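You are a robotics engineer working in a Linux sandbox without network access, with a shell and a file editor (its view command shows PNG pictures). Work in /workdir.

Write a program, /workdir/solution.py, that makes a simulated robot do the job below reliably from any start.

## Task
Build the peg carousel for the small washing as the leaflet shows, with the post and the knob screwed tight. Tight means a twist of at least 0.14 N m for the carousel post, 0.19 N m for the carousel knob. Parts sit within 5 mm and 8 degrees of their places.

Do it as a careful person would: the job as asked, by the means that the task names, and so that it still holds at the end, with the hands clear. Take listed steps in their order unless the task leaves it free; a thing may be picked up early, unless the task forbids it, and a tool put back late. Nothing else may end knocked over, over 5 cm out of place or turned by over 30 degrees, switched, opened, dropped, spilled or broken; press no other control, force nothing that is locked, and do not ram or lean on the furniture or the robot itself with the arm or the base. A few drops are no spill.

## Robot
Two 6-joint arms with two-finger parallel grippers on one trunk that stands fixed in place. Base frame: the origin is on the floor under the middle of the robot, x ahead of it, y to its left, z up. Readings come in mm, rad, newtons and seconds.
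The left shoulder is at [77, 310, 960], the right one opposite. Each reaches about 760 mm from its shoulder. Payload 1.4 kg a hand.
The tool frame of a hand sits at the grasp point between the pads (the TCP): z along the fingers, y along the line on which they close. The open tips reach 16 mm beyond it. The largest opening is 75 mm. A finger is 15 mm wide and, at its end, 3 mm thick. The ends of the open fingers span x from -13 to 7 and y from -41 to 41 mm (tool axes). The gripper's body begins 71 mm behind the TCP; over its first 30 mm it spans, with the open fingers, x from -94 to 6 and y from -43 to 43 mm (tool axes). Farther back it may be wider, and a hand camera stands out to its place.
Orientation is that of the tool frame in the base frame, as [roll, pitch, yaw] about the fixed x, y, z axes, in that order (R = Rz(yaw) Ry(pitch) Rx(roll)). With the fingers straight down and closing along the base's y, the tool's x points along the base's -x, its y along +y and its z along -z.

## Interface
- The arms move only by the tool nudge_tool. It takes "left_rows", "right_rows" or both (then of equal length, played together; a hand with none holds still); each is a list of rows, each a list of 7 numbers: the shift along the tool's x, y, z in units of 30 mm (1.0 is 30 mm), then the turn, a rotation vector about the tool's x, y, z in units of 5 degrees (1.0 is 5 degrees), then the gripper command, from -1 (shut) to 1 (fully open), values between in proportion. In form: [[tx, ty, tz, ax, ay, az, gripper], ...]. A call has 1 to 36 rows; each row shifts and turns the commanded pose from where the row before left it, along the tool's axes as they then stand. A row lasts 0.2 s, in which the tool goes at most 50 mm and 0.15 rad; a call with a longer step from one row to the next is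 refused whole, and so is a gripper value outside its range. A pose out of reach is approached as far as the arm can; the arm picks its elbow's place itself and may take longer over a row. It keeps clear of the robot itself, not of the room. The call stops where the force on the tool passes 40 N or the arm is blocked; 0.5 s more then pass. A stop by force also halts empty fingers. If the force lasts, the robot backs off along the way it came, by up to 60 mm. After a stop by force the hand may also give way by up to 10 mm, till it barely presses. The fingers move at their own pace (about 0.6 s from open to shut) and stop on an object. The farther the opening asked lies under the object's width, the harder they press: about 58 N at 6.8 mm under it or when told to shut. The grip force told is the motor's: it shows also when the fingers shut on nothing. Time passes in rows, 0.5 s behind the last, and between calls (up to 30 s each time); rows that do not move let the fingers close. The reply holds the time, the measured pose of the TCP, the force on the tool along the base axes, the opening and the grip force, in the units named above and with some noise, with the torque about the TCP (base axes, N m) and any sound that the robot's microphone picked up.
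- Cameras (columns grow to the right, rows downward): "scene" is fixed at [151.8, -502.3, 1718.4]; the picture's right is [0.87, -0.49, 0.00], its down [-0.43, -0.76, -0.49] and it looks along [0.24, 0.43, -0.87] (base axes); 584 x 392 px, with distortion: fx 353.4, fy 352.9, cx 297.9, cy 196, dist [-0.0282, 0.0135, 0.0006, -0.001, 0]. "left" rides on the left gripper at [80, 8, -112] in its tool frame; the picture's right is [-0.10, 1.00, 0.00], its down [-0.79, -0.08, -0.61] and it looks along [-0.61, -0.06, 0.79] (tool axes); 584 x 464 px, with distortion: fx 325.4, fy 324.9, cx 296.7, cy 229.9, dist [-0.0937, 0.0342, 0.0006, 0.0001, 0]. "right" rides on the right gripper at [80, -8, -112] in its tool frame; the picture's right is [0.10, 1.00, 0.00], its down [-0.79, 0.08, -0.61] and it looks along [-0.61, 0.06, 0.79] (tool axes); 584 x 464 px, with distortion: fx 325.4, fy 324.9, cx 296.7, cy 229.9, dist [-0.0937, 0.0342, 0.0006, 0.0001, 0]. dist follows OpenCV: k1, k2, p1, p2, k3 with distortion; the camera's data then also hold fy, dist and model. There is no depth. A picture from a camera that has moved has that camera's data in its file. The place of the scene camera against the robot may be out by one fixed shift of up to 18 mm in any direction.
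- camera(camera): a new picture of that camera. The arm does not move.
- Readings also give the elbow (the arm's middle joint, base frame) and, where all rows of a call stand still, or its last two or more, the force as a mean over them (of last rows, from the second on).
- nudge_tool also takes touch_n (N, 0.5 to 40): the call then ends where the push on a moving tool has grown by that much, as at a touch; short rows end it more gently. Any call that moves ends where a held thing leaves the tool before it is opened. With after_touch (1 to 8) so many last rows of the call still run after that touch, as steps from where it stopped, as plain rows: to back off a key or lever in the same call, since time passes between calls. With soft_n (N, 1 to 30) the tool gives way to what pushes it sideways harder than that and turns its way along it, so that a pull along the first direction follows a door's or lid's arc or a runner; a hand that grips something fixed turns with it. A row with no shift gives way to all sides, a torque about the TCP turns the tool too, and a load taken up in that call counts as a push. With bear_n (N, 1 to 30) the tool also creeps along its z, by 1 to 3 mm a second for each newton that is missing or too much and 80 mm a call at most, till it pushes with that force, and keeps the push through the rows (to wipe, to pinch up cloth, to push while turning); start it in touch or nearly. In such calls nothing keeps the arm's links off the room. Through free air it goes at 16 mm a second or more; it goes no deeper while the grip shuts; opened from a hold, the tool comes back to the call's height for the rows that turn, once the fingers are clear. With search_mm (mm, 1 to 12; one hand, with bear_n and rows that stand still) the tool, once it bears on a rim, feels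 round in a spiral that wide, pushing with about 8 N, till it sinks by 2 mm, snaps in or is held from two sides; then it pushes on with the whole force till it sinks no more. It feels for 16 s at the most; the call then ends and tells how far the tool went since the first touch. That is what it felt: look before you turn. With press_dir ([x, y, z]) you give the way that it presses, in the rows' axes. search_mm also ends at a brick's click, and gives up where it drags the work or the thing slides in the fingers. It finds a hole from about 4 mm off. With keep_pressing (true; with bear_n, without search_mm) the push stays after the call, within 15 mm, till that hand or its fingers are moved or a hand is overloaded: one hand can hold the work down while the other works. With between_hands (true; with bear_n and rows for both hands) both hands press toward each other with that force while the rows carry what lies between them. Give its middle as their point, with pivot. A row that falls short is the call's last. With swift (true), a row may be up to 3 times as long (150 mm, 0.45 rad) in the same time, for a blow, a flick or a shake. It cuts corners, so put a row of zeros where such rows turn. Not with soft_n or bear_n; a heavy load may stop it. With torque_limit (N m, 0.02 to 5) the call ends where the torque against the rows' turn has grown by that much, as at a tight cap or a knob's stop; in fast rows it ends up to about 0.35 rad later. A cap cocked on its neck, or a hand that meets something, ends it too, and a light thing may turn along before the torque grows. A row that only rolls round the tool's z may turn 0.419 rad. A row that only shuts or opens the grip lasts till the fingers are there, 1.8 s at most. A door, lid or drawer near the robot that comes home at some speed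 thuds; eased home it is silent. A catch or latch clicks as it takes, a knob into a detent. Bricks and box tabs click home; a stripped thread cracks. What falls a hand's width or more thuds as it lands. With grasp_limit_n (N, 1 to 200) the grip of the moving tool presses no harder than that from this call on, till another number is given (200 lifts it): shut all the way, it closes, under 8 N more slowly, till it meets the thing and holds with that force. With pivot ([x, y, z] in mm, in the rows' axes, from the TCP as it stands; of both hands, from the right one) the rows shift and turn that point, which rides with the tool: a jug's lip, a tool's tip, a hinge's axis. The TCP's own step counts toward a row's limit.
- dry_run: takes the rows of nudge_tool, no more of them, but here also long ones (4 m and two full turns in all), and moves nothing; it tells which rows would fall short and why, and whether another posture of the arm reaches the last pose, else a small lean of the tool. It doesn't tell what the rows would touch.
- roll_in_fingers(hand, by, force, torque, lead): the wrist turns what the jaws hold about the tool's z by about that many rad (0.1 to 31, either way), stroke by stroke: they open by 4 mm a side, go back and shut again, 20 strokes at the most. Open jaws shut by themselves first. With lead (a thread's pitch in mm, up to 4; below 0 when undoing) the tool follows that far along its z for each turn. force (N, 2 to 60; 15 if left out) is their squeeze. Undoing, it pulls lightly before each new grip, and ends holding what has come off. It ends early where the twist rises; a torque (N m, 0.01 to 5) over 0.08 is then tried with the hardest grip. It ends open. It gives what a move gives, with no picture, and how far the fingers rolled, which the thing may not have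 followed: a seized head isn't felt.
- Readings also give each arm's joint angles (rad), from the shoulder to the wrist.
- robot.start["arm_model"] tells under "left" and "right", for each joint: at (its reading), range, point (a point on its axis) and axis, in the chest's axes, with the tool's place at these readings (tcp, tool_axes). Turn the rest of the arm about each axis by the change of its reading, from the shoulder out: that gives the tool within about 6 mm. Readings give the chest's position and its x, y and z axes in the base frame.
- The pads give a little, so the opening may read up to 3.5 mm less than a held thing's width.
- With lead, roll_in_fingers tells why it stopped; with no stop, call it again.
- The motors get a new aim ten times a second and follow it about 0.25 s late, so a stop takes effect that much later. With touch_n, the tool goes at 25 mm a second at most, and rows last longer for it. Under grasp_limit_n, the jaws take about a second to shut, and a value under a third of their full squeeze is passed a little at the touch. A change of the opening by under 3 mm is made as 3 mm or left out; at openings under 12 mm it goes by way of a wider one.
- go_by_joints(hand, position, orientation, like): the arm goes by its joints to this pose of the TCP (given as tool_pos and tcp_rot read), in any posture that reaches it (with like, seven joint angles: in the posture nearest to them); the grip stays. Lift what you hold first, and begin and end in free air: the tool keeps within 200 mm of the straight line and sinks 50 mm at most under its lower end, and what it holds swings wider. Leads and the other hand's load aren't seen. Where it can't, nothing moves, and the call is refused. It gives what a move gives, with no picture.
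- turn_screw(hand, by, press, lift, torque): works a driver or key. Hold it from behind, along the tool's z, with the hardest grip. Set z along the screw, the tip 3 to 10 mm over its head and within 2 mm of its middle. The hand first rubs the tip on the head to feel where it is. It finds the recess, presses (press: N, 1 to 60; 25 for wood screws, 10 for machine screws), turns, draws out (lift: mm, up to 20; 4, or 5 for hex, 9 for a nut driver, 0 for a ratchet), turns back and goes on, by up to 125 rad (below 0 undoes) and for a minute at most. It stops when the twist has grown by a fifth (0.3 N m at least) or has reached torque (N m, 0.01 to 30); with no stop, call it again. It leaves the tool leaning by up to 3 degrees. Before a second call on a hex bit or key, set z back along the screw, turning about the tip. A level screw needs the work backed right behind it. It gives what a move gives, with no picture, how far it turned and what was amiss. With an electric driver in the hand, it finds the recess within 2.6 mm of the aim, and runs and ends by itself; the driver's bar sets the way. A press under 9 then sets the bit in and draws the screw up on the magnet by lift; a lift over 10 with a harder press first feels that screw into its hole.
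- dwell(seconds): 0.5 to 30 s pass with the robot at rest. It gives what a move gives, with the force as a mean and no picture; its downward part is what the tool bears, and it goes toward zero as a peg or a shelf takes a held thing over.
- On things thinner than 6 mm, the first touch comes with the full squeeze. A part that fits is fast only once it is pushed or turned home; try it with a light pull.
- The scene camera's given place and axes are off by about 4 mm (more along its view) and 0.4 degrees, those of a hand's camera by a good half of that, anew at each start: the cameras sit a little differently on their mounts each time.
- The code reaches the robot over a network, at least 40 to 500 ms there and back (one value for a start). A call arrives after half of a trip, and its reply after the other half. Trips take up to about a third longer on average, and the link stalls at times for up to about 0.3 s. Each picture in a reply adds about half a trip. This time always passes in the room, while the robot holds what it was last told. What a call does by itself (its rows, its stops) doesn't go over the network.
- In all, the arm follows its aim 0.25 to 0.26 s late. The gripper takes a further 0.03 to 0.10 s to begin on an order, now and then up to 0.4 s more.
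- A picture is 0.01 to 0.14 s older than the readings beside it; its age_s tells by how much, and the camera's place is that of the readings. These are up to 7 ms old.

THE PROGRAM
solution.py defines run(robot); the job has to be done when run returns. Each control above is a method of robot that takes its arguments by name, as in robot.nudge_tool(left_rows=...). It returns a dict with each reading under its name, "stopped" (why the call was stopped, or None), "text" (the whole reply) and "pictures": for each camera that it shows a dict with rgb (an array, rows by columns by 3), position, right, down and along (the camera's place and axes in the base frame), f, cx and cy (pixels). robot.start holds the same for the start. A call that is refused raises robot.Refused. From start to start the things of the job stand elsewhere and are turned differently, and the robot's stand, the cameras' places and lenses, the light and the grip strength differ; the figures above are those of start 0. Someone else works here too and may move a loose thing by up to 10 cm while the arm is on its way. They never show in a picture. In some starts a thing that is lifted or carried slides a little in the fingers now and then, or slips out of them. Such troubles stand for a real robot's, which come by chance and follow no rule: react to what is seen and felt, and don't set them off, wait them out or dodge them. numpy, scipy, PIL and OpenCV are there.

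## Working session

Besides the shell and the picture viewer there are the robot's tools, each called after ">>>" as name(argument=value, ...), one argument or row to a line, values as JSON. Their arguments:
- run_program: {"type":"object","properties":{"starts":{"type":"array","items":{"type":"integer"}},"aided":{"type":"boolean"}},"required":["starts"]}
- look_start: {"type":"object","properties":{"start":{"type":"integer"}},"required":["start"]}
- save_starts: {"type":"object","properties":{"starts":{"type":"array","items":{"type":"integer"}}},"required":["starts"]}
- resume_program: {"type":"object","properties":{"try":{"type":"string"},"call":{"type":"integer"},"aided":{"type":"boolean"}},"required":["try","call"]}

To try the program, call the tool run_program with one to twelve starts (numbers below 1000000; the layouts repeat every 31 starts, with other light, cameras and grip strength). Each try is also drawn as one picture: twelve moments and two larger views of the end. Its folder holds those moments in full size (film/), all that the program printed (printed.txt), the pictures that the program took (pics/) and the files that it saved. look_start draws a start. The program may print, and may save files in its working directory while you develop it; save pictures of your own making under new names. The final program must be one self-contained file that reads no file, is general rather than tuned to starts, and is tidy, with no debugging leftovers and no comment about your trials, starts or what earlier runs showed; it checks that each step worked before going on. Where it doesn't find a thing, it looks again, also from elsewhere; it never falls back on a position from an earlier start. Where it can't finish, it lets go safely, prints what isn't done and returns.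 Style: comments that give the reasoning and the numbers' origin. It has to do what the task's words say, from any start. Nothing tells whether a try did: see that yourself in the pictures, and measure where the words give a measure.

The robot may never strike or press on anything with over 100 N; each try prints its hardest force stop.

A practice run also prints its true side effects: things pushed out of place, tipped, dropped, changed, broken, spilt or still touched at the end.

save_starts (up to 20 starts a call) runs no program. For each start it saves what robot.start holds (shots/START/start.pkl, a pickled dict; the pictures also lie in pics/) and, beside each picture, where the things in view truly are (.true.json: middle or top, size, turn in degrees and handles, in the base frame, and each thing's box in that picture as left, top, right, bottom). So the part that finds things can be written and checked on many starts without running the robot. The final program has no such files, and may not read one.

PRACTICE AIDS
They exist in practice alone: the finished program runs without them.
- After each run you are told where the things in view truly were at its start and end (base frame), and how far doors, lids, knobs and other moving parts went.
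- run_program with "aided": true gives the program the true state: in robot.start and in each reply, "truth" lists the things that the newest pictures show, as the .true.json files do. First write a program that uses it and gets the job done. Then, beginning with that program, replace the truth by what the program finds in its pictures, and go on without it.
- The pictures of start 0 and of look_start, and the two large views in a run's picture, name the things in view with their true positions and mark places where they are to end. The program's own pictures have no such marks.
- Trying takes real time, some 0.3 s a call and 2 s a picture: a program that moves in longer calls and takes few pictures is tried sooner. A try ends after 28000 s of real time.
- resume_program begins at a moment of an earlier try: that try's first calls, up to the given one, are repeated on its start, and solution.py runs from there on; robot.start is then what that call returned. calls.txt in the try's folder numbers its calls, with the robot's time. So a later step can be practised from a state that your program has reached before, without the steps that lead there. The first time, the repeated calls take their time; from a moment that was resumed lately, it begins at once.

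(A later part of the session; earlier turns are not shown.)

```bash
cd /workdir/dev; cat src/d_world.py; cat t11.py; cat rp.py
```

```text
# -------------------------------------------------------------------------------- the filter

UNMISTAKABLE = ("foot", "dish", "hub", "disc")  # large, and there is only one of each
# How far (mm, degrees) each fitted part strays from its seat: a quarter of the most that the play of its fit allows.
LOOSENESS = {"dish": (0.4, 0.1), "post": (0.2, 0.08), "hub": (0.25, 0.5), "arm": (0.3, 1.4), "disc": (0.3, 0.5),
             "knob": (0.3, 0.2), "peg": (0.35, 1.2)}
TENON = at(TENON_X, 0, 11)  # about this point an arm rocks in its socket


class Thing:
    """A part or a tray. T is its pose in the base frame, or in the tool frame of the hand that holds it."""

    def __init__(self, kind, T, index):
        self.kind, self.shape, self.T, self.index = kind, SHAPES[kind], T, index
        self.holder = None
        self.fitted = False  # it is on the carousel,
        self.parent, self.seat = None, None  # at this seat in that part's frame
        self.doubted = False  # it is no longer where T says; it stays an obstacle there till it is found again
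        self.sight = None  # what the newest picture showed of it: True, False (it isn't there) or None

    def lies(self):
        return tilt_of(self.T) > 45


class World:
    """An error-state Kalman filter over the poses of all things and the errors of both arms.

    An arm's errors are: an offset of each joint, a shift of its base, the sag of each joint under the
    arm's weight, the seat of its camera, some play in each joint that fades as the arm moves on, and
    the noise of the newest reading.
    """
    OFFSET, SHIFT, SAG, SEAT, PLAY, NOISE = (slice(*s) for s in itertools.pairwise((0, 6, 9, 15, 21, 27, 33)))
    PLAY_SIGMA = np.array([0.1, 0.1, 0.12, 0.15, 0.2, 0.25]) * DEG
    NOISE_SIGMA = np.r_[[0.3] * 3, [0.06 * DEG] * 3]
    # The task gives 2 to 6 degrees at the hand (mostly from the wrist), and 2 mm and 0.25 degrees for a camera.
    PRIOR = np.r_[np.array([0.7, 1, 1.3, 3, 2.5, 2.5]) * DEG, [9] * 3, 1e-5, 0.003, 0.003, 0.01, 0.01, 0.01,
                  [2.2] * 3, [0.25 * DEG] * 3, PLAY_SIGMA, NOISE_SIGMA]

    def __init__(self, mounts, joints):
        self.mounts, self.joints = mounts, dict(joints)
        self.index = {side: np.arange(33) + 33 * k for k, side in enumerate(BASES)}
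        self.errors = {side: np.zeros(33) for side in BASES}
        self.cov = np.diag(np.tile(self.PRIOR, 2) ** 2)
        self.things = []
        self.charted = TABLE_Z + 225  # below this height there may be things not yet found; the post is the tallest

    # The arms

    def fading(self, side, q):
        return np.exp(-np.abs(q - self.joints[side]).sum() / 0.8)

    def bent(self, side, q, torques):
        e = self.errors[side]
        return e[self.OFFSET] + e[self.SAG] * torques + e[self.PLAY] * self.fading(side, q)

    def true_chain(self, side, q):
        """chain() as the arm truly stands when its joints read q."""
        T, points, axes = chain(side, q + self.bent(side, q, weight_torques(*chain(side, q))))
        shift = self.errors[side][self.SHIFT]
        return moved(T, shift), points + shift, axes

    def tool(self, side):
        return self.true_chain(side, self.joints[side])[0] @ from_step(self.errors[side][self.NOISE])

    def joints_for(self, side, T):
        """What the joints have to read for the tool to be truly at T."""
        true = joints_for(side, moved(T, -self.errors[side][self.SHIFT]))
        torques = weight_torques(*chain(side, true))
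        return true - self.bent(side, true - self.bent(side, true, torques), torques)

    def rough_joints(self, side, T):
        e = self.errors[side]
        return joints_for(side, at(*-e[self.SHIFT]) @ T) - e[self.OFFSET]

    def joint_room(self, side, q):
        """The commands end at the joints' read range, and the stops are where the joints truly are."""
        return np.minimum(joint_room(q), joint_room(q + self.errors[side][self.OFFSET] * [0, 0, 0, 1, 1, 1]))

    def follow(self, side, q):
        """Takes a new reading of the joints."""
        for part, keep, sigma in ((self.PLAY, self.fading(side, q), self.PLAY_SIGMA), (self.NOISE, 0, self.NOISE_SIGMA)):
            index = self.index[side][part]
            self.errors[side][part] *= keep
            self.cov[index] *= keep
            self.cov[:, index] *= keep
            self.cov[index, index] += (1 - keep ** 2) * sigma ** 2
        self.joints[side] = q

    def tool_rates(self, side):
        """The step of the tool, in its own axes, for a change of the state."""
        q = self.joints[side]
        T, points, axes = self.true_chain(side, q)
        back = T[:3, :3].T
        J = np.r_[back @ np.cross(axes, T[:3, 3] - points).T, back @ axes.T]
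        rates = np.zeros((6, len(self.cov)))
        rates[:, self.index[side]] = np.c_[J, np.r_[back, np.zeros((3, 3))], J * weight_torques(*chain(side, q)),
                                           np.zeros((6, 6)), J, np.eye(6)]
        return rates

    def mount(self, side):
        return self.mounts[side] @ from_step(self.errors[side][self.SEAT])

    # The things

    def all(self, kind, **state):
        return [t for t in self.things if t.kind == kind and all(getattr(t, k) == v for k, v in state.items())]

    def one(self, kind):
        return next(iter(self.all(kind)), None)

    def place(self, thing):
        return self.tool(thing.holder) @ thing.T if thing.holder else thing.T

    def unit(self, index):
        return np.eye(len(self.cov))[index]

    def place_rates(self, thing):
        rates = self.unit(thing.index)
        return rates + adjoint(inv(thing.T)) @ self.tool_rates(thing.holder) if thing.holder else rates

    def redefine(self, thing, T, rates, noise, holder=None):
        """Gives a thing a new pose whose error is rates times the state's error, plus noise."""
        row = rates @ self.cov
        own = row @ rates.T + noise
        self.cov[thing.index], self.cov[:, thing.index] = row, row.T
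        self.cov[np.ix_(thing.index, thing.index)] = own
        thing.T, thing.holder = T, holder

    def add(self, kind, T, noise):
        thing = Thing(kind, T, np.arange(6) + len(self.cov))
        self.cov = np.pad(self.cov, (0, 6))
        self.things.append(thing)
        self.reset(thing, T, noise)
        return thing

    def remove(self, thing):
        self.cov = np.delete(np.delete(self.cov, thing.index, 0), thing.index, 1)
        self.things.remove(thing)
        for other in self.things:
            other.index = other.index - 6 * (other.index[0] > thing.index[0])

    def floor(self, point, kind=None):
        """The height on which a part at that point would rest. Till the trays are found, all but the foot is on one."""
        trays = self.all("arm tray") + self.all("peg tray")
        over = any((np.abs(apply(inv(tray.T), point)[:2]) < (130, 165)).all() for tray in trays)
        return TRAY_Z if over or len(trays) < 2 and kind != "foot" else TABLE_Z

    def reset(self, thing, T, noise):
        self.redefine(thing, T, np.zeros((6, len(self.cov))), noise)

    def seat(self, thing, parent, T, noise):
        """The thing now lies at T in its parent's frame."""
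        self.redefine(thing, parent.T @ T, adjoint(inv(T)) @ self.unit(parent.index), noise)

    def take(self, thing, side, noise):
        T = inv(self.tool(side)) @ self.place(thing)
        self.redefine(thing, T, self.place_rates(thing) - adjoint(inv(T)) @ self.tool_rates(side), noise, side)

    def leave(self, thing, noise):
        self.redefine(thing, self.place(thing), self.place_rates(thing), noise)

    def loosen(self, things, noise, frame=None, motion=np.eye(4)):
        """The things have moved as one body, by a motion with that noise, both in the given frame."""
        frame = things[0].T if frame is None else frame
        rates = np.zeros((len(self.cov), 6))
        for thing in things:
            T = frame @ motion @ inv(frame) @ thing.T
            thing.T = pose(rot(rotvec(T[:3, :3])), T[:3, 3])  # the detour keeps rounding errors from growing
            rates[thing.index] = adjoint(inv(thing.T) @ frame)
        self.cov += rates @ noise @ rates.T

    def update(self, rates, info, pull):
        """Takes in a measurement of rates times the state, given by its normal equations."""
        across = self.cov @ rates.T
        gain = across @ np.linalg.inv(np.eye(len(info)) + info @ rates @ across)
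        change = gain @ pull
        self.cov -= gain @ info @ across.T
        self.cov = (self.cov + self.cov.T) / 2
        for side in BASES:
            self.errors[side] += change[self.index[side]]
        for thing in self.things:
            thing.T = thing.T @ from_step(change[thing.index])

    def measure(self, rates, values, sigmas):
        info = np.diag(1 / np.square(np.ones(len(rates)) * sigmas))
        self.update(np.array(rates), info, info @ values)

    # Pictures

    def in_camera(self, side, thing):
        """A thing's pose in a hand camera's frame and its rates; the tool frame itself for no thing."""
        mount = self.mount(side)
        if thing is None:
            T, rates = inv(mount), np.zeros((6, len(self.cov)))
        elif thing.holder == side:
            T, rates = inv(mount) @ thing.T, self.unit(thing.index)
        else:
            T = inv(self.tool(side) @ mount) @ self.place(thing)
            rates = self.place_rates(thing) - adjoint(inv(mount @ T)) @ self.tool_rates(side)
        return T, rates - adjoint(inv(T)) @ self.unit(self.index[side][self.SEAT])

    def bodies(self, side, openings, but=()):
        """All that may hide something from a hand's camera, with the poses in that camera's frame."""
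        back = inv(self.tool(side) @ self.mount(side))
        return ([(cached(hand_outline, round(openings[s])), back @ self.tool(s)) for s in BASES]
                + [(t.shape, back @ self.place(t)) for t in self.things if t not in but and t.kind != "leaflet"])

    def fit(self, picture, side, thing, others, extra=0, shape=None):
        T, rates = self.in_camera(side, thing)
        fit = Fit(picture, shape or thing.shape, T, rates @ self.cov @ rates.T + extra, others)
        fit.state_rates = rates
        return fit

    def see(self, picture, side, openings, focus=(), most=8):
        """Fits the things in focus, those held and so many of the largest that a hand camera's picture shows."""
        for thing in self.things:
            thing.sight = None
            if thing.holder:
                self.loosen([thing], spread(0.08, 0.08), np.eye(4))
        if openings[side] > 40:
            fit = self.fit(picture, side, None, [], shape=finger_edges(openings[side]))
            if fit.quality > 0.55:
                self.accept(fit)
        sizes = {}
        for thing in self.things:
            T = self.in_camera(side, thing)[0]
            points = seen_edges(picture, thing.shape, T, self.bodies(side, openings, [thing]))[0]
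            if len(points) >= 12 and np.linalg.norm(T[:3, 3]) < (600 if thing.kind in UNMISTAKABLE else 470):
                sizes[thing] = np.sum(thing.shape.spacing / apply(T, points)[:, 2]) * (thing.kind != "leaflet")
        order = sorted(filter(sizes.get, sizes), key=sizes.get, reverse=True)
        order = order[:most] + [t for t in order[most:] if t in focus or t.holder]
        # Each fit narrows the search for the next, so those that might take a neighbour for themselves come last.
        for thing in sorted(order, key=lambda t: t.kind not in UNMISTAKABLE):
            others = self.bodies(side, openings, [thing])
            fit = self.fit(picture, side, thing, others)
            if fit.count >= 12 and not fit.good() and (thing in focus or thing.holder):
                fit = self.fit_wider(picture, side, thing, others) or fit
            if fit.count >= 12:
                thing.sight = fit.good(0.7 if thing.doubted else 0)
                if thing.sight:
                    self.accept(fit)
                loose = not thing.holder and not thing.fitted and not (thing.kind == "foot" and self.carousel()[1:])
                if thing.shape.colour and loose and fit.share() > 0.5:
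                    thing.doubted = not thing.sight and (thing.doubted or min(fit.quality, fit.colour) < 0.33)
        picture.pose = self.tool(side) @ self.mount(side)

    def carousel(self):
        return self.all("foot") + [t for t in self.things if t.fitted]

    def rotor(self):
        """The parts that turn on the post."""
        return [t for t in self.things if t.fitted and t.kind in ("hub", "arm", "peg")]

    def spun(self, thing, angle):
        """Where a thing would be with the hub turned by that angle."""
        if angle and thing in self.rotor():
            hub = self.one("hub").T
            return hub @ at(yaw=angle) @ inv(hub) @ thing.T
        return self.place(thing)

    def freedoms(self, thing):
        """The ways in which a thing may have moved unseen, the likeliest first: (what moves, frame, noise)."""
        if thing.holder:
            return [([thing], np.eye(4), spread(5, 4))]
        if thing not in self.carousel():
            return [([thing], at(*thing.T[:3, 3]), spread([7, 7, 0], [0, 0, 7]))]
        slid = [(self.carousel(), self.one("foot").T, spread([mm, mm, 0], 0)) for mm in (7, 18)]
        if thing.kind == "post":  # its two long edges would match any others
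            return []
        if thing not in self.rotor():
            return slid
        spun = (self.rotor(), self.one("hub").T, spread(0, [0, 0, 12 if thing.kind == "hub" else 5]))
        if thing.kind == "hub":
            return [spun, *slid]
        if thing.kind == "arm":
            return [([thing, *self.all("peg", parent=thing)], thing.T @ TENON, spread(0.5, 3)), spun]
        return [([thing], thing.T, spread([1, 1, 5], 3)), spun]

    def fit_wider(self, picture, side, thing, others):
        """Looks for a thing as if it had moved in each of the ways that it can; None if it hasn't."""
        for group, frame, noise in self.freedoms(thing):
            A = adjoint(inv(thing.T) @ frame)
            if self.fit(picture, side, thing, others, A @ noise @ A.T).good(0.62):
                self.loosen(group, noise, frame)
                return self.fit(picture, side, thing, others)
        return None

    def sweep(self, picture, side, openings, things, motions):
        """Of these motions (base frame), the one after which most of the things' cores show their colour."""
        frames = inv(self.tool(side) @ self.mount(side)) @ np.array(motions)
        hands, hits, shown = self.bodies(side, openings, self.things), 0, 0
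        for thing in things:
            X = np.concatenate([apply(T @ thing.T, thing.shape.core) for T in frames])
            u, tint, seen = picture.pixels(X), np.zeros(len(X)), np.zeros(len(X))
            index = np.flatnonzero(picture.shows(u) & (X[:, 2] > 20))
            index = index[unhidden(X[index], hands)]
            tint[index], seen[index] = picture.colour_map(thing.shape.colour)[tuple(u[index].round().astype(int).T[::-1])], 1
            hits, shown = hits + tint.reshape(len(frames), -1).sum(1), shown + seen.reshape(len(frames), -1).sum(1)
        lengths = np.array([np.linalg.norm(apply(T, things[0].T[:3, 3]) - things[0].T[:3, 3]) for T in motions])
        return motions[np.argmax(hits / (shown + 8) - lengths / 4000)]  # of equal matches, the nearest

    def relocate(self, picture, side, openings):
        """Searches a picture for a carousel that was pushed by up to 11 cm or spun; tells whether it showed."""
        dish, arms = self.one("dish"), self.all("arm", fitted=True)

        def arms_show():
            sights = [arm.sight for arm in arms]
            return not arms or sights.count(True) > sights.count(False)

        self.see(picture, side, openings, [dish], 20)
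        if not dish.sight:
            shifts = [at(x, y) for x in range(-110, 111, 5) for y in range(-110, 111, 5)]
            self.loosen(self.carousel(), 0 * np.eye(6), np.eye(4), self.sweep(picture, side, openings, [dish], shifts))
            self.shaken(8)
            self.see(picture, side, openings, [dish, *self.rotor()[:1]], 0)
        if dish.sight and not arms_show():
            hub = self.one("hub").T
            spins = [hub @ at(yaw=angle) @ inv(hub) for angle in range(-180, 180, 2)]
            coloured = [t for t in self.rotor() if t.kind != "hub"]
            self.loosen(self.rotor(), 0 * np.eye(6), np.eye(4), self.sweep(picture, side, openings, coloured, spins))
            self.shaken(0, 2)
            self.see(picture, side, openings, [dish, *self.rotor()], 0)
        return dish.sight and arms_show()

    def fasten(self, thing, parent, seat):
        """A thing that was held now sits on the carousel. An arm hangs down as far as its tenon's play allows."""
        thing.T = parent.T @ seat @ (TENON @ turn(y=3.5) @ inv(TENON) if thing.kind == "arm" else np.eye(4))
        thing.parent, thing.seat, thing.fitted, thing.holder = parent, seat, True, None
        self.things.append(self.things.pop(self.things.index(thing)))  # so each part comes after its parent
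        self.shaken(0.3, 2)

    def shaken(self, mm, degrees=0):
        """The carousel was touched: it may have slid that far, and its hub may have turned that much.

        Each part is seated anew, where it seemed to be within the play of its fit, so errors can't pile up.
        """
        self.loosen(self.carousel(), spread([mm, mm, 0], 0), self.one("foot").T)
        for thing, T in [(t, inv(t.parent.T) @ t.T) for t in self.carousel()[1:]]:
            pivot, (shift, tilt) = TENON if thing.kind == "arm" else np.eye(4), LOOSENESS[thing.kind]
            noise = spread(shift, [tilt, tilt, tilt if thing.kind in YAW_SIGMA else 0.01])
            if thing.kind == "hub":
                thing.seat = at(*thing.seat[:3, 3], yaw_of(T))
                noise[5, 5] = (degrees * DEG) ** 2 + min(self.cov[thing.index[5], thing.index[5]], (2 * DEG) ** 2)
            most = 4 * np.sqrt(noise.diagonal())
            T = thing.seat @ pivot @ from_step(np.clip(to_step(inv(thing.seat @ pivot) @ T @ pivot), -most, most)) @ inv(pivot)
            self.seat(thing, thing.parent, T, adjoint(pivot) @ noise @ adjoint(pivot).T)

    def accept(self, fit):
        """Takes in a fit, but with no more weight than the shapes' own accuracy of about 0.15 mm deserves."""
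        centre = fit.points.mean(0)
        size = 2 * np.sqrt(((fit.points - centre) ** 2).sum(1).mean())
        ray = centre - inv(fit.guess)[:3, 3]
        floor = spread(0.08, 0.15 / size / DEG)
        # The post's distance would rest on its width alone, which blur and shade change by some percent.
        floor[:3, :3] += np.outer(ray, ray) * (0.06 if fit.shape is SHAPES["post"] else 0.15 / size) ** 2
        A = adjoint(at(*centre))
        damping = np.linalg.inv(np.eye(6) + fit.info @ A @ floor @ A.T)
        self.update(fit.state_rates, damping @ fit.info, damping @ fit.pull)


CACHE = {}


def cached(function, *arguments):
    key = (function, arguments)
    if key not in CACHE:
        CACHE[key] = function(*arguments)
    return CACHE[key]
import sys; from rp import replay
import importlib.util,glob
run='032_start0'
d=glob.glob('/workdir/runs/%s*'%run)[0]
M=replay(run,0); import hz; from hz import *
acc=World.accept
def accept(s,f):
    p=s.one('post'); 
    if p is None or not p.holder or not 85<RB[0].n<102: return acc(s,f)
    rel=lambda:(inv(s.one('foot').T)@s.place(p))[:3,3]@s.one('foot').T[:3,:3].T
    a=rel(); acc(s,f); k=[k for k,v in SHAPES.items() if v is f.shape]
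    print(RB[0].n,k,'rel',a.round(1),'->',rel().round(1),'step',deg(f.step),'sur %.1f'%f.surprise(f.step))
World.accept=accept
M=hz.Builder(M.rig.robot); M.rig.robot.rb.limit=102
try: M.build()
except BaseException as e: print(repr(e))
"""replay(run, n): runs the program snapshot of a run offline up to call n and returns the Builder"""
import sys,glob,importlib.util,os,pickle
def replay(run,n,current=False):
    d=glob.glob('/workdir/runs/%s*'%run)[0]
    if not current:
        spec=importlib.util.spec_from_file_location('prog',d+'/prog_used.py'); m=importlib.util.module_from_spec(spec); sys.modules['prog']=m; spec.loader.exec_module(m)
    import hz,cv2
    ck='/tmp/rp_%s_%d.pkl'%(os.path.basename(d),n)
    T=hz.loads(d+'/tape.pkl'); hz.TAPE[0]=False; hz.LOG[0]=open('/tmp/rp_log.txt','w')
    class Stop(BaseException): pass
    class Fake:
        class Refused(Exception): pass
        start=T[0]; i=0; limit=n
        def __getattr__(s,name):
            def g(**k):
                if s.i>=s.limit: raise Stop
                s.i+=1; nm,kk,r=T[s.i]; assert nm==name,(s.i,nm,name)
                if isinstance(r,str): raise s.Refused(r)
                return dict(r,pictures={c:dict(p,rgb=cv2.imdecode(p['rgb'],1)) for c,p in r['pictures'].items()})
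            return g
    fake=Fake()
    if os.path.exists(ck) and not current:
        M=pickle.load(open(ck,'rb')); fake.i=n; M.rig.robot=hz.RB[0]=hz.Counted(fake,n)
        for t in M.world.things: t.shape=hz.SHAPES[t.kind]
    else:
        M=hz.Builder(hz.begin(fake))
        try: M.build()
        except Stop: pass
        rb=M.rig.robot; M.rig.robot=None; pickle.dump(M,open(ck,'wb')); M.rig.robot=rb
    fake.limit=10**9; M.tape=T
    return M
```

```bash
cd /workdir/dev; cat src/h_job.py
```

```text
# ----------------------------------------------------------------------------------- the job

ORDER = ("dish", "post", "hub", "arm", "disc", "knob", "peg")
# For each screwed part: the twist (N m) that the task asks for, and the length of its thread as the pictures show it sink.
SCREWED = {"post": (0.14, 6.0), "knob": (0.19, 7.2)}
PITCH = 1.25
# For each part: what it sits on, and how high on that.
STACK = {"dish": ("foot", 20), "post": ("foot", 24), "hub": ("post", 150), "disc": ("hub", 38), "knob": ("post", 202)}


class Builder(Mover):
    """The steps of the leaflet."""
    # Spots that cover the table as far as the hands reach, with the middle of each hand's half first.
    SPOTS = {"left": [(370, 490), (500, 490), (280, 490), (400, 620), (400, 360), (460, 220), (560, 350), (540, 630), (300, 200)],
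             "right": [(370, -110), (480, 20), (280, -110), (520, -130), (380, -240), (480, 180), (300, 20), (520, -260)]}

    def __init__(self, robot):
        super().__init__(robot)
        self.done = set()  # the foot once it is placed, and the screwed parts once they are tight
        self.turned = dict.fromkeys(SCREWED, 0)

    # Finding

    def missing(self):
        counts = {**KIT, **dict.fromkeys(TRAYS, 1)}
        return [kind for kind, count in counts.items() if len(self.world.all(kind, doubted=False)) < count]

    def scan(self, hand, spot, distance, least_share, heading):
        """Looks at a spot and searches the picture for all that is missing; tells where it isn't sure."""
        try:
            if abs(hand.other.tool()[1, 3] - spot[1]) < 330:
                self.make_way(hand)
            self.watch(hand, np.array([*spot[:2], TRAY_Z + 15]), distance, 0, heading)
        except NoWay:
            return []
        picture = self.rig.shoot(hand)
        self.world.see(picture, hand.side, self.rig.openings(), most=30)
        finder = Finder(self.world, picture, hand.side, self.rig.openings(), least_share)
        finder.find_all()
        note("missing", self.missing(), np.array(finder.hints).round())
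        return finder.hints

    def explore(self, hand, kinds, spots, least_share=0.8):
        """Views these spots, and from nearer whatever they hint at, till none of kinds is missing."""
        followed = []
        for spot in spots:
            distance = 280
            while spot is not None and set(kinds) & set(self.missing()):
                ahead = least_share > 0.7 and distance == 280  # the first views show the parts' long sides
                hints = self.scan(hand, spot, distance, least_share, 0 if ahead else None)
                hints = [p for p in hints if np.linalg.norm(p - BASES[hand.side]) < 650
                         and all(np.linalg.norm(p - q) > 60 for q in followed)]
                spot, distance = next(iter(hints), None), 210
                followed += hints[:1]

    def survey(self):
        """The hands keep over the post's height till it is found, as all other parts are low."""
        world, left, right = self.world, self.hands["left"], self.hands["right"]
        self.explore(right, ("dish", "hub", "disc", "peg", "post", "foot"), self.SPOTS["right"])
        if world.one("post"):
            world.charted = TABLE_Z + 80
            self.fence()
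        if world.one("foot"):  # seen by both hands, it ties their errors together
            self.scan(left, world.one("foot").T[:3, 3], 260, 0.8, 0)
        self.explore(left, ("arm", "knob", "foot"), self.SPOTS["left"])
        for hand in (left, right):
            self.explore(hand, self.missing(), self.SPOTS[hand.side], 0.5)
        if not all(world.one(kind) for kind in ("foot", "post", "peg tray")):
            raise Trouble("not found: " + ", ".join(self.missing()))
        self.fence()
        world.charted = TABLE_Z

    def fence(self):
        """The leaflet stands behind the foot, beyond the trays; a wall along their far edges keeps the hands off it."""
        world = self.world
        far = max(apply(t.T, t.shape.corners)[:, 0].max() for t in world.things if t.kind in (*TRAYS, "foot"))
        T = at(far + 5, world.one("foot").T[1, 3] if world.one("foot") else 200, TABLE_Z)
        world.reset(world.one("leaflet") or world.add("leaflet", T, np.zeros((6, 6))), T, np.zeros((6, 6)))

    def search(self):
        """Finds again what was moved or dropped: round where it was last, then all over the table."""
        world = self.world
        for thing in [t for t in world.things if t.doubted]:
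            spot = thing.T[:3, 3]
            nearer = sorted(self.hands.values(), key=lambda h: np.linalg.norm(spot - BASES[h.side]))
            for hand, turned in ((nearer[0], 0), (nearer[0], 50), (nearer[0], -50), (nearer[1], 0)):
                if thing in world.things and thing.doubted:
                    hints = self.scan(hand, spot, 270, 0.7, bearing(spot - BASES[hand.side]) + turned)
                    self.explore(hand, [thing.kind], hints[:1], 0.6)
            for hand in nearer:
                self.explore(hand, [thing.kind], self.SPOTS[hand.side], 0.5)
        for thing in [t for t in world.things if t.doubted]:
            thing.doubted = False  # a part that was seen to go in and is nowhere else counts as in
            if not thing.fitted:
                world.remove(thing)

    def view_free(self, point, distance, pitch):
        """Yields a free hand each time it has got to a new view of a point."""
        hands = sorted((h for h in self.hands.values() if not h.held), key=lambda h: np.linalg.norm(point - h.tool()[:3, 3]))
        for turned, hand in itertools.product((0, 55, -55), hands):
            try:
                self.watch(hand, point, distance, pitch, bearing(point - BASES[hand.side]) + turned)
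            except NoWay:
                continue
            yield hand

    def locate(self):
        """Makes sure of where the carousel stands and how it is turned."""
        for hand in self.view_free(self.world.one("dish").T[:3, 3] + 110 * UP, 290, 20):
            if self.world.relocate(self.rig.shoot(hand), hand.side, self.rig.openings()):
                return
        raise Trouble("the carousel can't be made out")

    def confirm(self, thing):
        """Makes sure that a part has stayed in its seat; if no view shows it there, it is searched for."""
        views = self.view_free(apply(thing.T, thing.shape.middle), 210, 35)
        while not thing.sight and (hand := next(views, None)):
            self.rig.look([hand], thing, *self.world.carousel()[:2])
        if not thing.sight:
            thing.doubted = True
            self.search()
            if thing not in self.world.things:
                raise Trouble(f"the {thing.kind} has come off")

    # The foot

    def place_foot(self):
        """The arms are short, so the foot is slid to where both hands reach all that has to go on it."""
        self.search()
        world, foot = self.world, self.world.one("foot")
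        if foot is None:
            raise Trouble("the foot can't be found")
        room = [(t.shape, inv(t.T)) for t in world.things if t is not foot]

        def effort(T):
            total = 0
            for kind, z in (("dish", 20), ("post", 30), ("hub", 174), ("disc", 212), ("knob", 232), ("arm", 178), ("peg", 162)):
                out = {"arm": 31 - TENON_X, "peg": 31 - TENON_X + EYE_X}.get(kind, 0)
                seats = [T @ at(z=z, yaw=yaw) @ at(out) for yaw in range(0, 360, 20)]
                costs = [[c.min() for _, _, c in self.costs(hand, world.all(kind), seats)] for hand in self.hands.values()]
                costs = np.minimum(np.min(costs, 0), [150 if t.lies() else 1000 for t in world.all(kind)])
                total += costs.max(initial=0) + costs.sum() / 6
            # The carousel is 150 mm in radius, and beside it the hand needs 85 mm to get down to the last parts.
            nearest = min((apart(T, t.T) for t in world.all("peg") + world.all("arm")), default=235)
            return total + max(235 - nearest, 0) + 0.03 * apart(T, foot.T)

        def way_clear(T):
            rim = foot.shape.skin[foot.shape.skin[:, 2] < 20][::3]
            points = np.concatenate([apply(P, rim) for P in between(foot.T, T)])
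            return all(shape.distance(apply(back, points)).min() > 4 for shape, back in room)

        places = [T for T in self.free_places(foot, [at(yaw=yaw_of(foot.T))], 20) if T[2, 3] == TABLE_Z and way_clear(T)]
        efforts = [effort(T) for T in places + [foot.T]]
        goal = (places + [foot.T])[np.argmin(efforts)]
        note("foot", foot.T[:2, 3], goal[:2, 3], min(efforts), efforts[-1], len(places))
        if apart(goal, foot.T) > 15:
            self.drag_foot(goal)
        self.done.add("foot")

    def drag_foot(self, goal):
        """Slides the foot by its stud. It takes about 12 N, at which the soft arm trails by some 50 mm."""
        world, foot = self.world, self.world.one("foot")
        plan = self.plan([foot], [Target(world, None, goal)])
        if plan is None:
            raise Trouble("no hand can slide the foot")
        hand, _, grasp, _ = plan
        self.grip(hand, foot, grasp)
        aim = world.place(foot)
        for _ in range(6):
            rest = (goal[:3, 3] - world.place(foot)[:3, 3]) * [1, 1, 0]
            if np.linalg.norm(rest) < 8 or not hand.holds():
                break
            aim = moved(aim, rest)
            hand.slide(raised(aim, 10) @ grasp.T, 10)

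        def here():
            return at(*world.place(foot)[:2, 3], TABLE_Z, yaw_of(world.place(foot)))

        for _ in range(2):  # takes the pull off, so that the hand doesn't spring on when it opens
            hand.slide(here() @ grasp.T, 10)
        world.reset(foot, here(), spread([3, 3, 0.05], [0.03, 0.03, 0.01]))
        self.let_go(hand)
        self.rig.look([hand], foot)
        foot.doubted = not foot.sight
        if foot.doubted or apart(foot.T, goal) > 20:
            raise Trouble("the foot didn't get to its place")

    # Mounting

    def targets(self, kind):
        """The free places for a kind of part, with the hub spun by each angle that it may be."""
        world, spins, toll = self.world, (0,), 30
        if kind == "arm":
            places = [(world.one("hub"), T @ at(-TENON_X, 0, 4)) for T in SOCKETS]
            spins = range(-170, 181, 10) if world.all("arm", fitted=True) else spins
        elif kind == "peg":  # should the knob clamp the hub, a spin the other way would undo the screws
            places = [(arm, at(EYE_X, 0, -16, yaw)) for arm in world.all("arm") for yaw in (0, 180)]
            spins, toll = range(-180, 1, 10), 60
        else:
            height = STACK[kind][1] + (SCREWED[kind][1] if kind in SCREWED else 0)
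            places = [(world.one(STACK[kind][0]), at(z=height, yaw=yaw)) for yaw in range(0, 360, 15)]
        targets = []
        for parent, T in places:
            gap = min((apart(parent.T @ T, t.T) for t in world.all(kind, fitted=True)), default=50)
            if gap > 20:  # arms side by side leave room at the other sockets for a hand that comes level
                targets += [Target(world, parent, T, a, (toll + abs(a) / 5) * (a != 0) + 10 * (kind == "arm" and gap > 110))
                            for a in spins]
        return targets

    def choices(self, kind):
        """The loose parts to choose from, in groups. A lying arm goes in as early as it can, while there is room."""
        loose = self.world.all(kind, fitted=False)

        def covers(upper, lower):
            points = np.concatenate([apply(raised(lower.T, z), lower.shape.skin) for z in (6, 14, 22, 30)])
            return upper is not lower and upper.shape.distance(apply(inv(upper.T), points)).min() < 3

        lying = [t for t in loose if t.lies()]
        free = [t for t in lying if not any(covers(upper, t) for upper in loose)]
        above = [t for t in loose if t not in lying and any(covers(t, lower) for lower in lying)]
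        standing = [t for t in loose if t not in lying]
        return [group for group in ([free] if self.world.all("arm", fitted=True) else []) + [above, standing, free, lying] if group]

    def fetch(self, kind):
        """Takes a part that can then be brought to a free place, spinning the hub or re-laying the part if need be."""
        for _ in range(8):
            self.search()
            targets = self.targets(kind)
            for things in self.choices(kind):
                plan = self.plan(things, targets) or self.plan_relay(things, targets)
                if plan:
                    break
            else:
                raise Trouble(f"no {kind} is to be found where a hand can take it")
            hand, thing, grasp, target = plan
            if target.spin:
                self.spin(target.spin)
                continue
            self.take(hand, thing, grasp)
            if target.parent:
                return hand
            self.set_down(hand, target.T)
        raise Trouble(f"the {kind} can't be brought within reach")

    def plan_relay(self, things, targets):
        """A plan that lays a part down at a free place, from where a hand can then bring it to one of targets."""
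        for thing in things:
            rest = at(z=-self.world.floor(thing.T[:3, 3])) @ at(*-thing.T[:2, 3]) @ thing.T
            if not thing.lies() and thing.kind in ("peg", "post"):
                continue  # they would topple
            rest = RESTS["arm"][2][0] if thing.kind == "arm" and not thing.lies() else rest
            yaws = range(0, 360, 30) if thing.kind in ("arm", "peg", "post") else (0,)
            ghosts = [Thing(thing.kind, T, None) for T in self.free_places(thing, [at(yaw=a) @ rest for a in yaws], 45)]
            if not ghosts:
                continue
            hands, extra = self.hands.values(), np.array([[target.cost] for target in targets])
            second = np.min([[(c + extra).min() for _, _, c in self.costs(h, ghosts, [t.T for t in targets])] for h in hands], 0)
            first = np.min([next(self.costs(h, [thing], [g.T for g in ghosts]))[2].min(1) for h in hands], 0)
            for k in np.argsort(first + second)[:40]:
                if first[k] + second[k] < np.inf and self.plan([ghosts[k]], targets, ignore=[thing]):
                    plan = self.plan([thing], [Target(self.world, None, ghosts[k].T)])
                    if plan:
                        note("relay", ghosts[k].T[:3, 3])
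                        return plan
        return None

    def best_target(self, hand):
        """The easiest free place for the part as it now sits in the fingers."""
        thing, drop = hand.held, HEIGHTS[hand.held.kind][1]
        local, options = cached(hand_balls, round(hand.width + 16)), []
        for target in self.targets(thing.kind):
            T = target.T @ inv(thing.T)
            poses = [raised(T, 3), raised(T, 3) @ BACK, raised(T, drop)]
            if thing.kind in SCREWED:  # a place from which the thread can be started is better
                target.cost += min(strain(hand, [target.T @ at(yaw=-45) @ inv(thing.T)]), 50)
            options.append((strain(hand, poses, 0.025) + target.cost + 50 * (target.spin != 0) + self.whim(), poses, target))
        for cost, poses, target in sorted(options, key=lambda o: o[0]):
            room = Room(hand, (), (), target.spin)
            if cost < np.inf and all(room.clearance(hand.joints(T), local) > 0 for T in poses):
                return target
        raise NoWay(f"the {thing.kind} sits so in the fingers that it can't be brought in")

    def mount(self, kind):
        world = self.world
        hand = next((h for h in self.hands.values() if h.held), None) or self.fetch(kind)
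        thing, target = hand.held, self.best_target(hand)
        for _ in range(3):
            if target.spin:
                self.spin(target.spin)
                target = self.best_target(hand)
        if target.spin:
            raise NoWay(f"no place for the {kind} comes within reach")
        parent, seat, insertion = target.parent, target.seat, Insertion(self, hand, target, *HEIGHTS[kind][1:])
        insertion.run()
        if kind in SCREWED:
            with contextlib.suppress(NoWay):
                self.park(hand.other)  # the turn needs the room
                insertion.eyes = [hand]
            self.turned[kind] = self.start_thread(hand, parent.T @ raised(seat, -2))
        world.fasten(thing, parent, seat)
        self.let_go(hand)
        self.rig.look(insertion.eyes, thing, *insertion.guides)
        note("after", thing.sight, to_step(inv(parent.T @ seat) @ thing.T) / [1, 1, 1, DEG, DEG, DEG])
        self.confirm(thing)

    # Screwing

    def start_thread(self, hand, T):
        """Turns the held part on as far as the wrist goes, so that it can't topple when it is let go."""
        room, local = Room(hand), cached(hand_balls, round(hand.width + 16))
        poses = (T @ at(yaw=-angle) @ inv(hand.held.T) for angle in range(0, 121, 4))
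        poses = list(itertools.takewhile(lambda P: strain(hand, (P, P @ BACK)) < np.inf and all(
            room.clearance(hand.joints(Q), local) > 0 for Q in (P, P @ BACK)), poses))
        note("start thread", 4 * len(poses))
        if len(poses) < 4:
            return 0
        hand.glide(poses + poses[-1:])
        return 4 * (len(poses) - 1)

    def plan_strokes(self, thing):
        """The hand, pitch and headings (falling, as a screw is tightened) of the longest clear stroke."""
        best = (0,)
        centre, local = at(*thing.T[:3, 3]), cached(hand_balls, ROUND_GRIPS[thing.kind][0] + 14)
        for hand, pitch in itertools.product(self.hands.values(), range(0, 51, 5)):
            room = Room(hand, [thing], ())
            headings = bearing(centre[:3, 3] - BASES[hand.side]) + np.arange(90, -91, -6)

            def free(heading):
                T = centre @ round_grip(thing.kind, heading, pitch)
                return strain(hand, (T, raised(T, 12), raised(T, -10))) < np.inf and room.clearance(hand.joints(T), local) > 0.5

            for usable, run in itertools.groupby(headings, free):
                run = list(run)
                if usable and len(run) - pitch / 10 > best[0]:
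                    best = (len(run) - pitch / 10, hand, pitch, run)
        if best[0] < 2:
            raise Trouble(f"no hand can turn the {thing.kind}")
        return best[1:]

    def screw(self, kind):
        """Runs a part down in long strokes, and once the twist rises, turns it on in small steps till it is tight.

        The robot's own stop on torque is too coarse for twists as small as its joints' friction. So the twist is read
        at rest after each piece of a stroke, less what it read while the thread ran free.
        """
        world, thing = self.world, self.world.one(kind)
        (twist_asked, length), width = SCREWED[kind], ROUND_GRIPS[kind][0]
        guides = world.all("dish") + world.all("disc", fitted=True)
        hand, pitch, headings = self.plan_strokes(thing)
        note("strokes", hand.side, pitch, headings[0], headings[-1])
        middle, twists = headings[len(headings) // 2], []

        def grasp(heading, press=0):
            return at(*thing.T[:3, 3] - press * UP) @ round_grip(kind, heading, pitch)

        def stroke(start, end, pace, press=0):
            if hand.glide([grasp(h, press) for h in np.linspace(start, end, 2 + int(abs(end - start) / pace))[1:]]):
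                raise Trouble("the hand met something")

        def look():
            """The knob drags the arms round, so they are left out."""
            self.rig.look([hand], *guides, thing, most=0 if kind == "knob" else 8)
            if not any(guide.sight for guide in guides):
                raise Trouble("the carousel isn't where it was")

        def rest():
            """The mm of thread that should be left."""
            return max(length - PITCH * self.turned[kind] / 360, 0)

        def tighten():
            """One stroke with shut fingers; tells where it ended and whether the part is tight."""
            heading, snug = headings[0], False
            while heading > headings[-1] and len(twists) < 30:
                angle = min(5 if snug else 20 if rest() < 1.1 else 90, heading - headings[-1])
                # The bare foot turns along at about 0.1 N m; each mm of pressing (2 N) adds some 0.03 N m to that.
                press = (min(5 + 0.7 * len(twists), 10) if snug else 2.5) if kind == "post" else 0.5
                stroke(heading, heading - angle, 2 if snug else 7.5, press)
                heading, self.turned[kind] = heading - angle, self.turned[kind] + angle
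                twist = hand.reading("ft_torque")[2] - np.median(hand.idle_twists)
                note("piece", self.turned[kind], twist, hand.reading("ft_torque"), hand.reading("contact_force"))
                if rest() > 1.1:
                    hand.idle_twists.append(hand.reading("ft_torque")[2])
                elif snug or twist > 0.09:  # a free run scatters by 0.04 N m
                    twists.append(twist)
                    # Where the pads slip before the full margin is reached, the mean of several readings has to do.
                    if snug and twist > twist_asked + 0.06 or len(twists) > 12 and np.mean(twists[-6:]) > twist_asked + 0.015:
                        return heading, True
                    snug = twist > 0.09
            return heading, False

        self.make_way(hand)
        hand.travel(raised(grasp(middle), 12), 75)
        look()
        self.confirm(thing)
        hand.asked = width + 16
        hand.arrive(grasp(middle))
        heading, most = middle, max(self.turned[kind], 360 * length / PITCH) + 720
        while self.turned[kind] < most and len(twists) < 30:
            stroke(heading, headings[0], 7.5)
            hand.set_opening(0)
            if abs(hand.reading("opening") - width + 1) > 3.2:
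                raise Trouble(f"the fingers missed the {kind}")
            heading, tight = tighten()
            hand.set_opening(75 if tight else width + 16)
            thing.seat = at(z=STACK[kind][1] + (0 if tight else rest()))
            world.shaken(3 if twists else 1, 5)
            if tight:
                print(f"The {kind} is tight at {twists[-1]:.2f} N m.")
                self.done.add(kind)
                hand.slide(hand.tool() @ BACK)
                for arm in world.all("arm", fitted=True):  # the clamp has levelled them
                    arm.T = arm.parent.T @ arm.seat
                return self.locate()
            look()
            note("height", thing.T[:3, 3])
        raise Trouble(f"the {kind} doesn't get tight")

    # The whole

    def recover(self, give_back):
        """After a trouble: notes what was dropped, frees the hands and, if so told, puts back what they hold."""
        world = self.world
        for hand in self.hands.values():
            thing = hand.held
            if thing:
                self.rig.look([hand])
                if not hand.holds() or thing.sight is False and thing.kind == "dish":
                    T = world.place(thing)
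                    world.reset(thing, at(*T[:2, 3], world.floor(T[:3, 3]), yaw_of(T)), spread([5, 5, 0.5], [1, 1, 5]))
                    thing.doubted, thing = True, None
            if thing is None and hand.asked < 10:
                hand.set_opening(hand.reading("opening") + 16)
            if Room(hand, (), ()).clearance(world.joints[hand.side], hand.outline()) < 4:
                T = raised(hand.tool(), HEIGHTS[thing.kind][1]) if thing else hand.tool() @ BACK
                if hand.reaches(T):
                    hand.slide(T, 6)
        if world.all("dish", fitted=True):
            with contextlib.suppress(Trouble):
                self.locate()
        for hand in self.hands.values():
            if hand.held and give_back:
                self.give_back(hand)

    def next_step(self):
        """The name and the doing of the first step of the leaflet that isn't done."""
        if "foot" not in self.done:
            return "placing the foot", self.place_foot
        for kind in ORDER:
            if len(self.world.all(kind, fitted=True)) < KIT[kind]:
                return f"fitting the {kind}", lambda: self.mount(kind)
            if kind in SCREWED and kind not in self.done:
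                return f"tightening the {kind}", lambda: self.screw(kind)
        return None

    def build(self):
        self.survey()
        for _ in range(70):  # there are 20 steps
            if not self.next_step():
                return
            name, step = self.next_step()
            note("=====", name)
            try:
                step()
                self.failures = 0
            except Trouble as trouble:
                print(f"{name}: {trouble}")
                note("TROUBLE", trouble)
                self.failures += 1
                if self.failures == 8:
                    return
                with contextlib.suppress(Trouble):
                    self.recover(give_back=self.failures % (2 if isinstance(trouble, NoWay) else 4) == 0)

    def finish(self):
        """Puts down what is still held, takes the hands away and tells what is left to do."""
        for hand in self.hands.values():
            with contextlib.suppress(Trouble):
                if hand.held:
                    self.recover(give_back=True)
        for hand in [*self.hands.values()] * 2:  # one may have to wait for the other
            with contextlib.suppress(Trouble):
                self.park(hand)
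        print(f"Not done: {self.next_step()[0]} and all after it." if self.next_step() else "The carousel is built.")


def run(robot):
    builder = Builder(robot)
    try:
        builder.build()
    except (Trouble, robot.Refused) as trouble:
        print(f"Stopped: {trouble}")
    builder.finish()


def note(*words):
    pass
```

```bash
cd /workdir/dev; cat lg.sh; ./lg.sh 033_start1 50 80 | cut -c1-220
```

```text
#!/bin/bash
# lg.sh RUN [from-pattern] [to-pattern] ; LOOK=1 shows looks
f=$(ls -d /workdir/runs/$1* | head -1)/log.txt
sed -n "/${2:-.}/,/${3:-ZZZZ}/p" $f | { if [ -z "$LOOK" ]; then grep -v "\] look\|\] arrive\|CHECKPOINT"; else sed 's/\(arrive [a-z]* [0-9.]* \[[^]]*\]\).*/\1/'; fi; } | cut -c1-${W:-170}
[3 5s] find peg [166  64] 0.63/1.0/0 0.50/1.0/85 0.43/1.0/84
[3 5s] find peg [180  52] 0.65/1.0/0 0.50/1.0/85 0.46/1.0/84
[3 5s] find peg [167  69] 0.63/1.0/0 0.50/1.0/85 0.49/1.0/84
[3 5s] find peg [156  32] 0.57/1.0/85 0.44/1.0/84
[3 5s] find peg [248  10] 0.48/1.0/84
[3 5s] find hub [110  29] 0.85/1.0/0
[3 5s] find disc [104  58] 0.80/1.0/0
[3 5s] find foot [32 50] 0.18/0.8/0
[3 5s] missing ['dish', 'arm', 'knob', 'peg', 'foot', 'post', 'arm tray', 'peg tray'] [[582. -85. 763.]
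 [400. -95. 809.]
[18 56s] find arm [150  46] 0.34/0.8/0 0.45/0.7/0 0.55/0.8/10 0.40/0.8/10 0.75/0.7/90 0.55/0.9/90 0.81/0.9/90 0.73/0.8/90
[18 56s] find arm [147  51] 0.34/0.8/0 0.35/0.8/0 0.55/0.8/10 0.36/0.8/10 0.60/0.8/90 0.55/0.9/90 0.67/0.9/90 0.73/0.8/90
[18 56s] find arm [160  29] 0.46/0.7/0 0.47/0.6/0 0.54/0.7/10 0.59/0.6/10 0.88/0.7/90 0.90/0.7/90 0.83/0.9/90 0.78/0.7/90
[18 56s] find arm [165  25] 0.44/0.6/0 0.57/0.6/10 0.71/0.7/90 0.73/0.6/90 0.71/0.7/90 0.83/0.7/90
[18 56s] find arm [167  20] 0.46/0.5/0 0.55/0.5/10 0.72/0.6/90 0.74/0.7/90
[18 56s] missing ['arm', 'arm tray'] [[385. 557. 768.]
 [392. 557. 768.]
 [400. 557. 768.]
 [408. 558. 768.]
 [389. 557. 768.]
 [385. 556. 768.]
 [379. 556. 768.]]
[20 62s] missing ['arm', 'arm tray'] []
[22 67s] find arm [138  53] 0.60/1.0/0 0.89/1.0/0 0.57/1.0/10 0.68/1.0/10 0.59/1.0/90 0.63/1.0/90 0.62/1.0/90 0.64/1.0/90
[22 67s] find arm [189  84] 0.38/0.9/0 0.36/0.9/0 0.45/0.9/10 0.34/0.9/10 0.52/0.9/90 0.69/0.8/90 0.80/0.8/90 0.50/0.9/90
[158 316s] hover [-3.22  0.8   8.03]
[195 414s] piece 506 0.0 [-0.15, 0.03, 0.05] [-1.6, 0.1, -0.3]
[196 418s] piece 596 -0.02 [-0.16, 0.33, 0.03] [2.8, -1.7, 4.7]
[198 420s] height [376.97 200.74 783.74]
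[201 432s] piece 686 0.02 [-0.3, 0.01, 0.07] [-2.7, 0.9, -0.2]
[202 436s] piece 776 0.0 [-0.24, 0.01, 0.05] [0.0, -0.4, 2.1]
[204 437s] height [377.08 200.76 783.11]
[207 449s] piece 866 0.0 [-0.25, -0.11, 0.05] [-2.1, 0.9, 0.4]
[208 453s] piece 956 0.02 [-0.14, 0.04, 0.07] [1.7, -1.5, 0.9]
[210 455s] height [377.   201.12 782.5 ]
[213 467s] piece 1046 0.0 [-0.22, -0.19, 0.05] [-3.2, 0.8, 0.0]
[214 471s] piece 1136 -0.03 [-0.22, 0.03, 0.02] [1.2, -1.0, 3.4]
[216 472s] height [377.34 201.14 781.88]
[219 485s] piece 1226 0.01 [-0.37, -0.2, 0.06] [1.0, 1.2, 0.6]
[220 488s] piece 1316 -0.02 [-0.24, -0.18, 0.03] [1.2, -1.1, 2.8]
[222 490s] height [377.24 200.84 781.27]
[225 502s] piece 1406 -0.03 [-0.29, -0.23, 0.02] [-3.3, 1.9, 0.7]
[226 506s] piece 1496 -0.01 [-0.2, -0.17, 0.04] [0.9, -0.3, 1.4]
[228 507s] height [377.44 200.63 780.63]
[231 518s] piece 1516 0.04 [-0.31, -0.21, 0.09] [-3.1, 2.4, 1.3]
[232 519s] piece 1536 0.38 [-0.3, -0.04, 0.43] [-1.2, 3.9, 2.8]
[233 521s] piece 1541 0.51 [0.1, -0.04, 0.56] [-1.6, 1.1, 9.2]
[237 528s] ===== fitting the hub
[237 528s] plan 41.84 left hub grasp 30 spin 0 2
[248 547s] in hand [-0.27  0.43  0.73  0.06  0.57 -0.33]
[250 561s] view [ 0.3   0.93 -0.21]
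[252 561s] carried [ 0.47  5.02 74.11]
[257 567s] hover [-0.43  0.28 60.44]
[261 573s] hover [ 0.85 -0.25 50.44]
[265 578s] hover [ 1.47  0.41 51.84]
[269 583s] hover [ 1.06  0.33 51.8 ]
[500 946s] ===== fitting the arm
[502 952s] view [ 0.02  0.93 -0.37]
[504 952s] carried [-2.96  0.5  35.9 ]
[509 958s] hover [ 0.39  0.81 24.21]
[640 1150s] probe [-0.17  1.51 20.59] [1.5, -0.1, 8.6]
[642 1158s] view [-0.22  0.95 -0.21]
[651 1168s] hover [ 1.03 -2.08 25.47]
[751 1307s] hover [ 0.69 -2.42 24.98]
[851 1453s] hover [ 1.82 -1.78 25.2 ]
[886 1502s] hover [ 1.59 -2.36 25.12]
[890 1507s] hover [ 1.13 -2.13 25.3 ]
[940 1585s] in hand [-1.4   0.19  0.62 -0.02  0.26 -0.04]
[943 1606s] view [-0.21  0.96 -0.21]
[950 1612s] hover [-1.33  0.04 23.58]
[1029 1722s] probe [ 1.07 -3.14 20.53] [1.0, -0.3, 9.0]
[1031 1732s] view [-0.2   0.96 -0.21]
[1076 1797s] probe [ 0.82 -2.46 20.87] [1.7, -1.2, 6.7]
[1077 1799s] TROUBLE the arm doesn't go in
[1113 1851s] probe [-0.64 -0.01 17.25] [2.5, -0.3, 1.7]
[1130 1883s] in hand [-2.35 -1.31 -1.3  -0.7   0.64 -1.64]
[1132 1893s] view [ 0.33  0.87 -0.37]
[1174 1950s] hover [ 1.84  1.6  24.75]
[1178 1956s] hover [ 0.86  1.16 24.58]
[1183 1962s] probe [-2.98 -0.92 20.73] [2.4, -2.0, 7.6]
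[1237 2048s] Traceback (most recent call last):
  File "/workdir/dev/hz.py", line 101, in full
    try: M.build()
         ~~~~~~~^^
  File "/workdir/dev/prog.py", line 2445, in build
    if not self.next_step():
           ~~~~~~~~~~~~~~^^
  File "/workdir/dev/hz.py", line 94, in next_step
    if len(TROUBLES)>most or RB[0].t>tmax: raise Trouble('cap')
                                           ^^^^^^^^^^^^^^^^^^^^
prog.Trouble: cap

[1237 2048s] EXC prog.Trouble: cap
[1237 2048s] disc:27 foot:26 peg:25 peg:27 peg:27 peg:24 peg:25 peg:24 peg tray leaflet arm(159):27!T knob arm tray dish:26 post hub:27 arm(3):25 arm(3):29 arm(4):25 arm:
[1255 2089s] 3497s real, 2089s robot, fitted 8
```

```bash
cd /workdir/dev; f=$(ls -d /workdir/runs/033_start1 )/log.txt; awk -F'[][ ]' '$2>=45 && $2<=85' $f | cut -c1-200
```

```text
[45 124s] look 17 right dish 0.87/2.3 peg t 0.74/0.3 peg 0.85/0.2 peg 0.85/0.1
[48 129s] arrive right [ 37.  59.  58.  52. -26.   1.] [-1. -1.  1. -1.  1.  1.] [ 0.07 -0.15 -0.14  0.28  0.11  0.13] miss [ 0.5 -1.  -1.8]
[49 129s] look 18 right dish 0.84/1.9 peg t 0.71/0.2 peg 0.86/0.2 peg 0.86/0.1
[53 135s] look 19 right dish* 0.86/1.3 peg t 0.67/0.9 peg 0.86/0.2 peg 0.89/0.1
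[53 135s] in hand [ 0.4  -0.12 -3.71  0.01  0.7   0.17]
[55 148s] view [ 0.42 -0.83 -0.37]
[57 148s] look 20 left fing 0.80/0.0 dish* 0.74/4.6 foot 0.79(c0.5)/1.7 arm t 0.67/1.2 arm 0.90/0.1 arm 0.92/0.1 arm 0.84/0.2 arm 0.85/0.1 arm 0.91/0.1
[57 148s] look 21 right dish* 0.88/1.2 foot 0.89(c0.5)/1.5 arm 0.84/0.6 arm t 0.69/0.9
[57 148s] carried [-5.81  1.16 29.29]
[60 154s] arrive right [ 70.  48.  78.  26. -14.  46.] [-1. -1.  1. -1.  1.  1.] [ 0.08 -0.2   0.13 -0.25  0.2  -0.1 ] miss [ 0.8 -1.3 -1. ]
[62 154s] look 22 left fing 0.79/0.0 dish* 0.61/1.5 foot 0.84(c0.3)/0.7 arm t 0.68/0.4 arm 0.90/0.0 arm 0.93/0.1 arm 0.84/0.1 arm 0.87/0.0 arm 0.94/0.0
[62 154s] look 23 right dish* 0.89/0.6 foot 0.84(c0.0)/0.9 arm 0.84/0.9 arm 0.82/0.2 arm t 0.67/0.4
[62 154s] hover [-2.93  0.28  4.12]
[65 160s] arrive right [ 70.  48.  78.  26. -14.  46.] [-1. -1.  1. -1.  1.  1.] [-0.05 -0.03 -0.02 -0.22 -0.21  0.49] miss [-1.3 -0.4 -0.4]
[66 160s] look 24 right dish* 0.90/0.0 foot 0.83(c0.0)/1.2 arm 0.87/0.2 arm 0.83/0.1 arm t 0.68/0.3
[66 160s] hover [-3.16  2.19  4.31]
[69 165s] arrive right [ 70.  49.  78.  27. -14.  46.] [-1. -1.  1. -1.  1.  1.] [ 0.08 -0.01 -0.09  0.11 -0.54 -0.17] miss [-0.3  0.4 -0.6]
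[70 165s] look 25 right dish* 0.90/0.2 foot 0.83(c0.0)/1.1 arm 0.82/0.1 arm 0.83/0.1 arm t 0.69/0.2
[70 165s] hover [-1.16  1.75  3.99]
[73 171s] arrive right [ 70.  48.  78.  27. -14.  46.] [-1. -1.  1. -1.  1.  1.] [-0.14  0.02 -0.24  0.03  0.23  0.11] miss [-0.7 -0.7 -0.4]
[74 171s] look 26 right dish* 0.89/0.2 foot 0.82(c0.0)/0.8 arm 0.82/0.2 arm 0.83/0.1 arm t 0.72/0.2
[74 171s] hover [-2.72  1.13  4.99]
[74 171s] TROUBLE the dish can't be lined up
[75 171s] look 27 right dish* 0.90/0.1 foot 0.83(c0.0)/0.1 arm 0.84/0.0 arm 0.83/0.1 arm t 0.74/0.1
[76 175s] ===== fitting the dish
[78 182s] view None
[79 182s] look 28 right dish* 0.93/0.1 foot 0.89(c0.5)/0.5 arm 0.84/0.0 arm t 0.78/0.3
[79 182s] carried [-5.2   1.31 28.13]
[82 188s] arrive right [ 71.  58.  59.  40. -20.  29.] [-1. -1.  1. -1.  1.  1.] [ 0.12 -0.03 -0.17 -0.05  0.05  0.11] miss [ 0.7 -1.7 -1.1]
[83 188s] look 29 right dish* 0.91/0.4 foot 0.87(c0.0)/1.2 arm 0.84/0.2 arm 0.82/0.1 arm t 0.74/0.1
[83 188s] hover [-3.48 -1.31  4.13]
```

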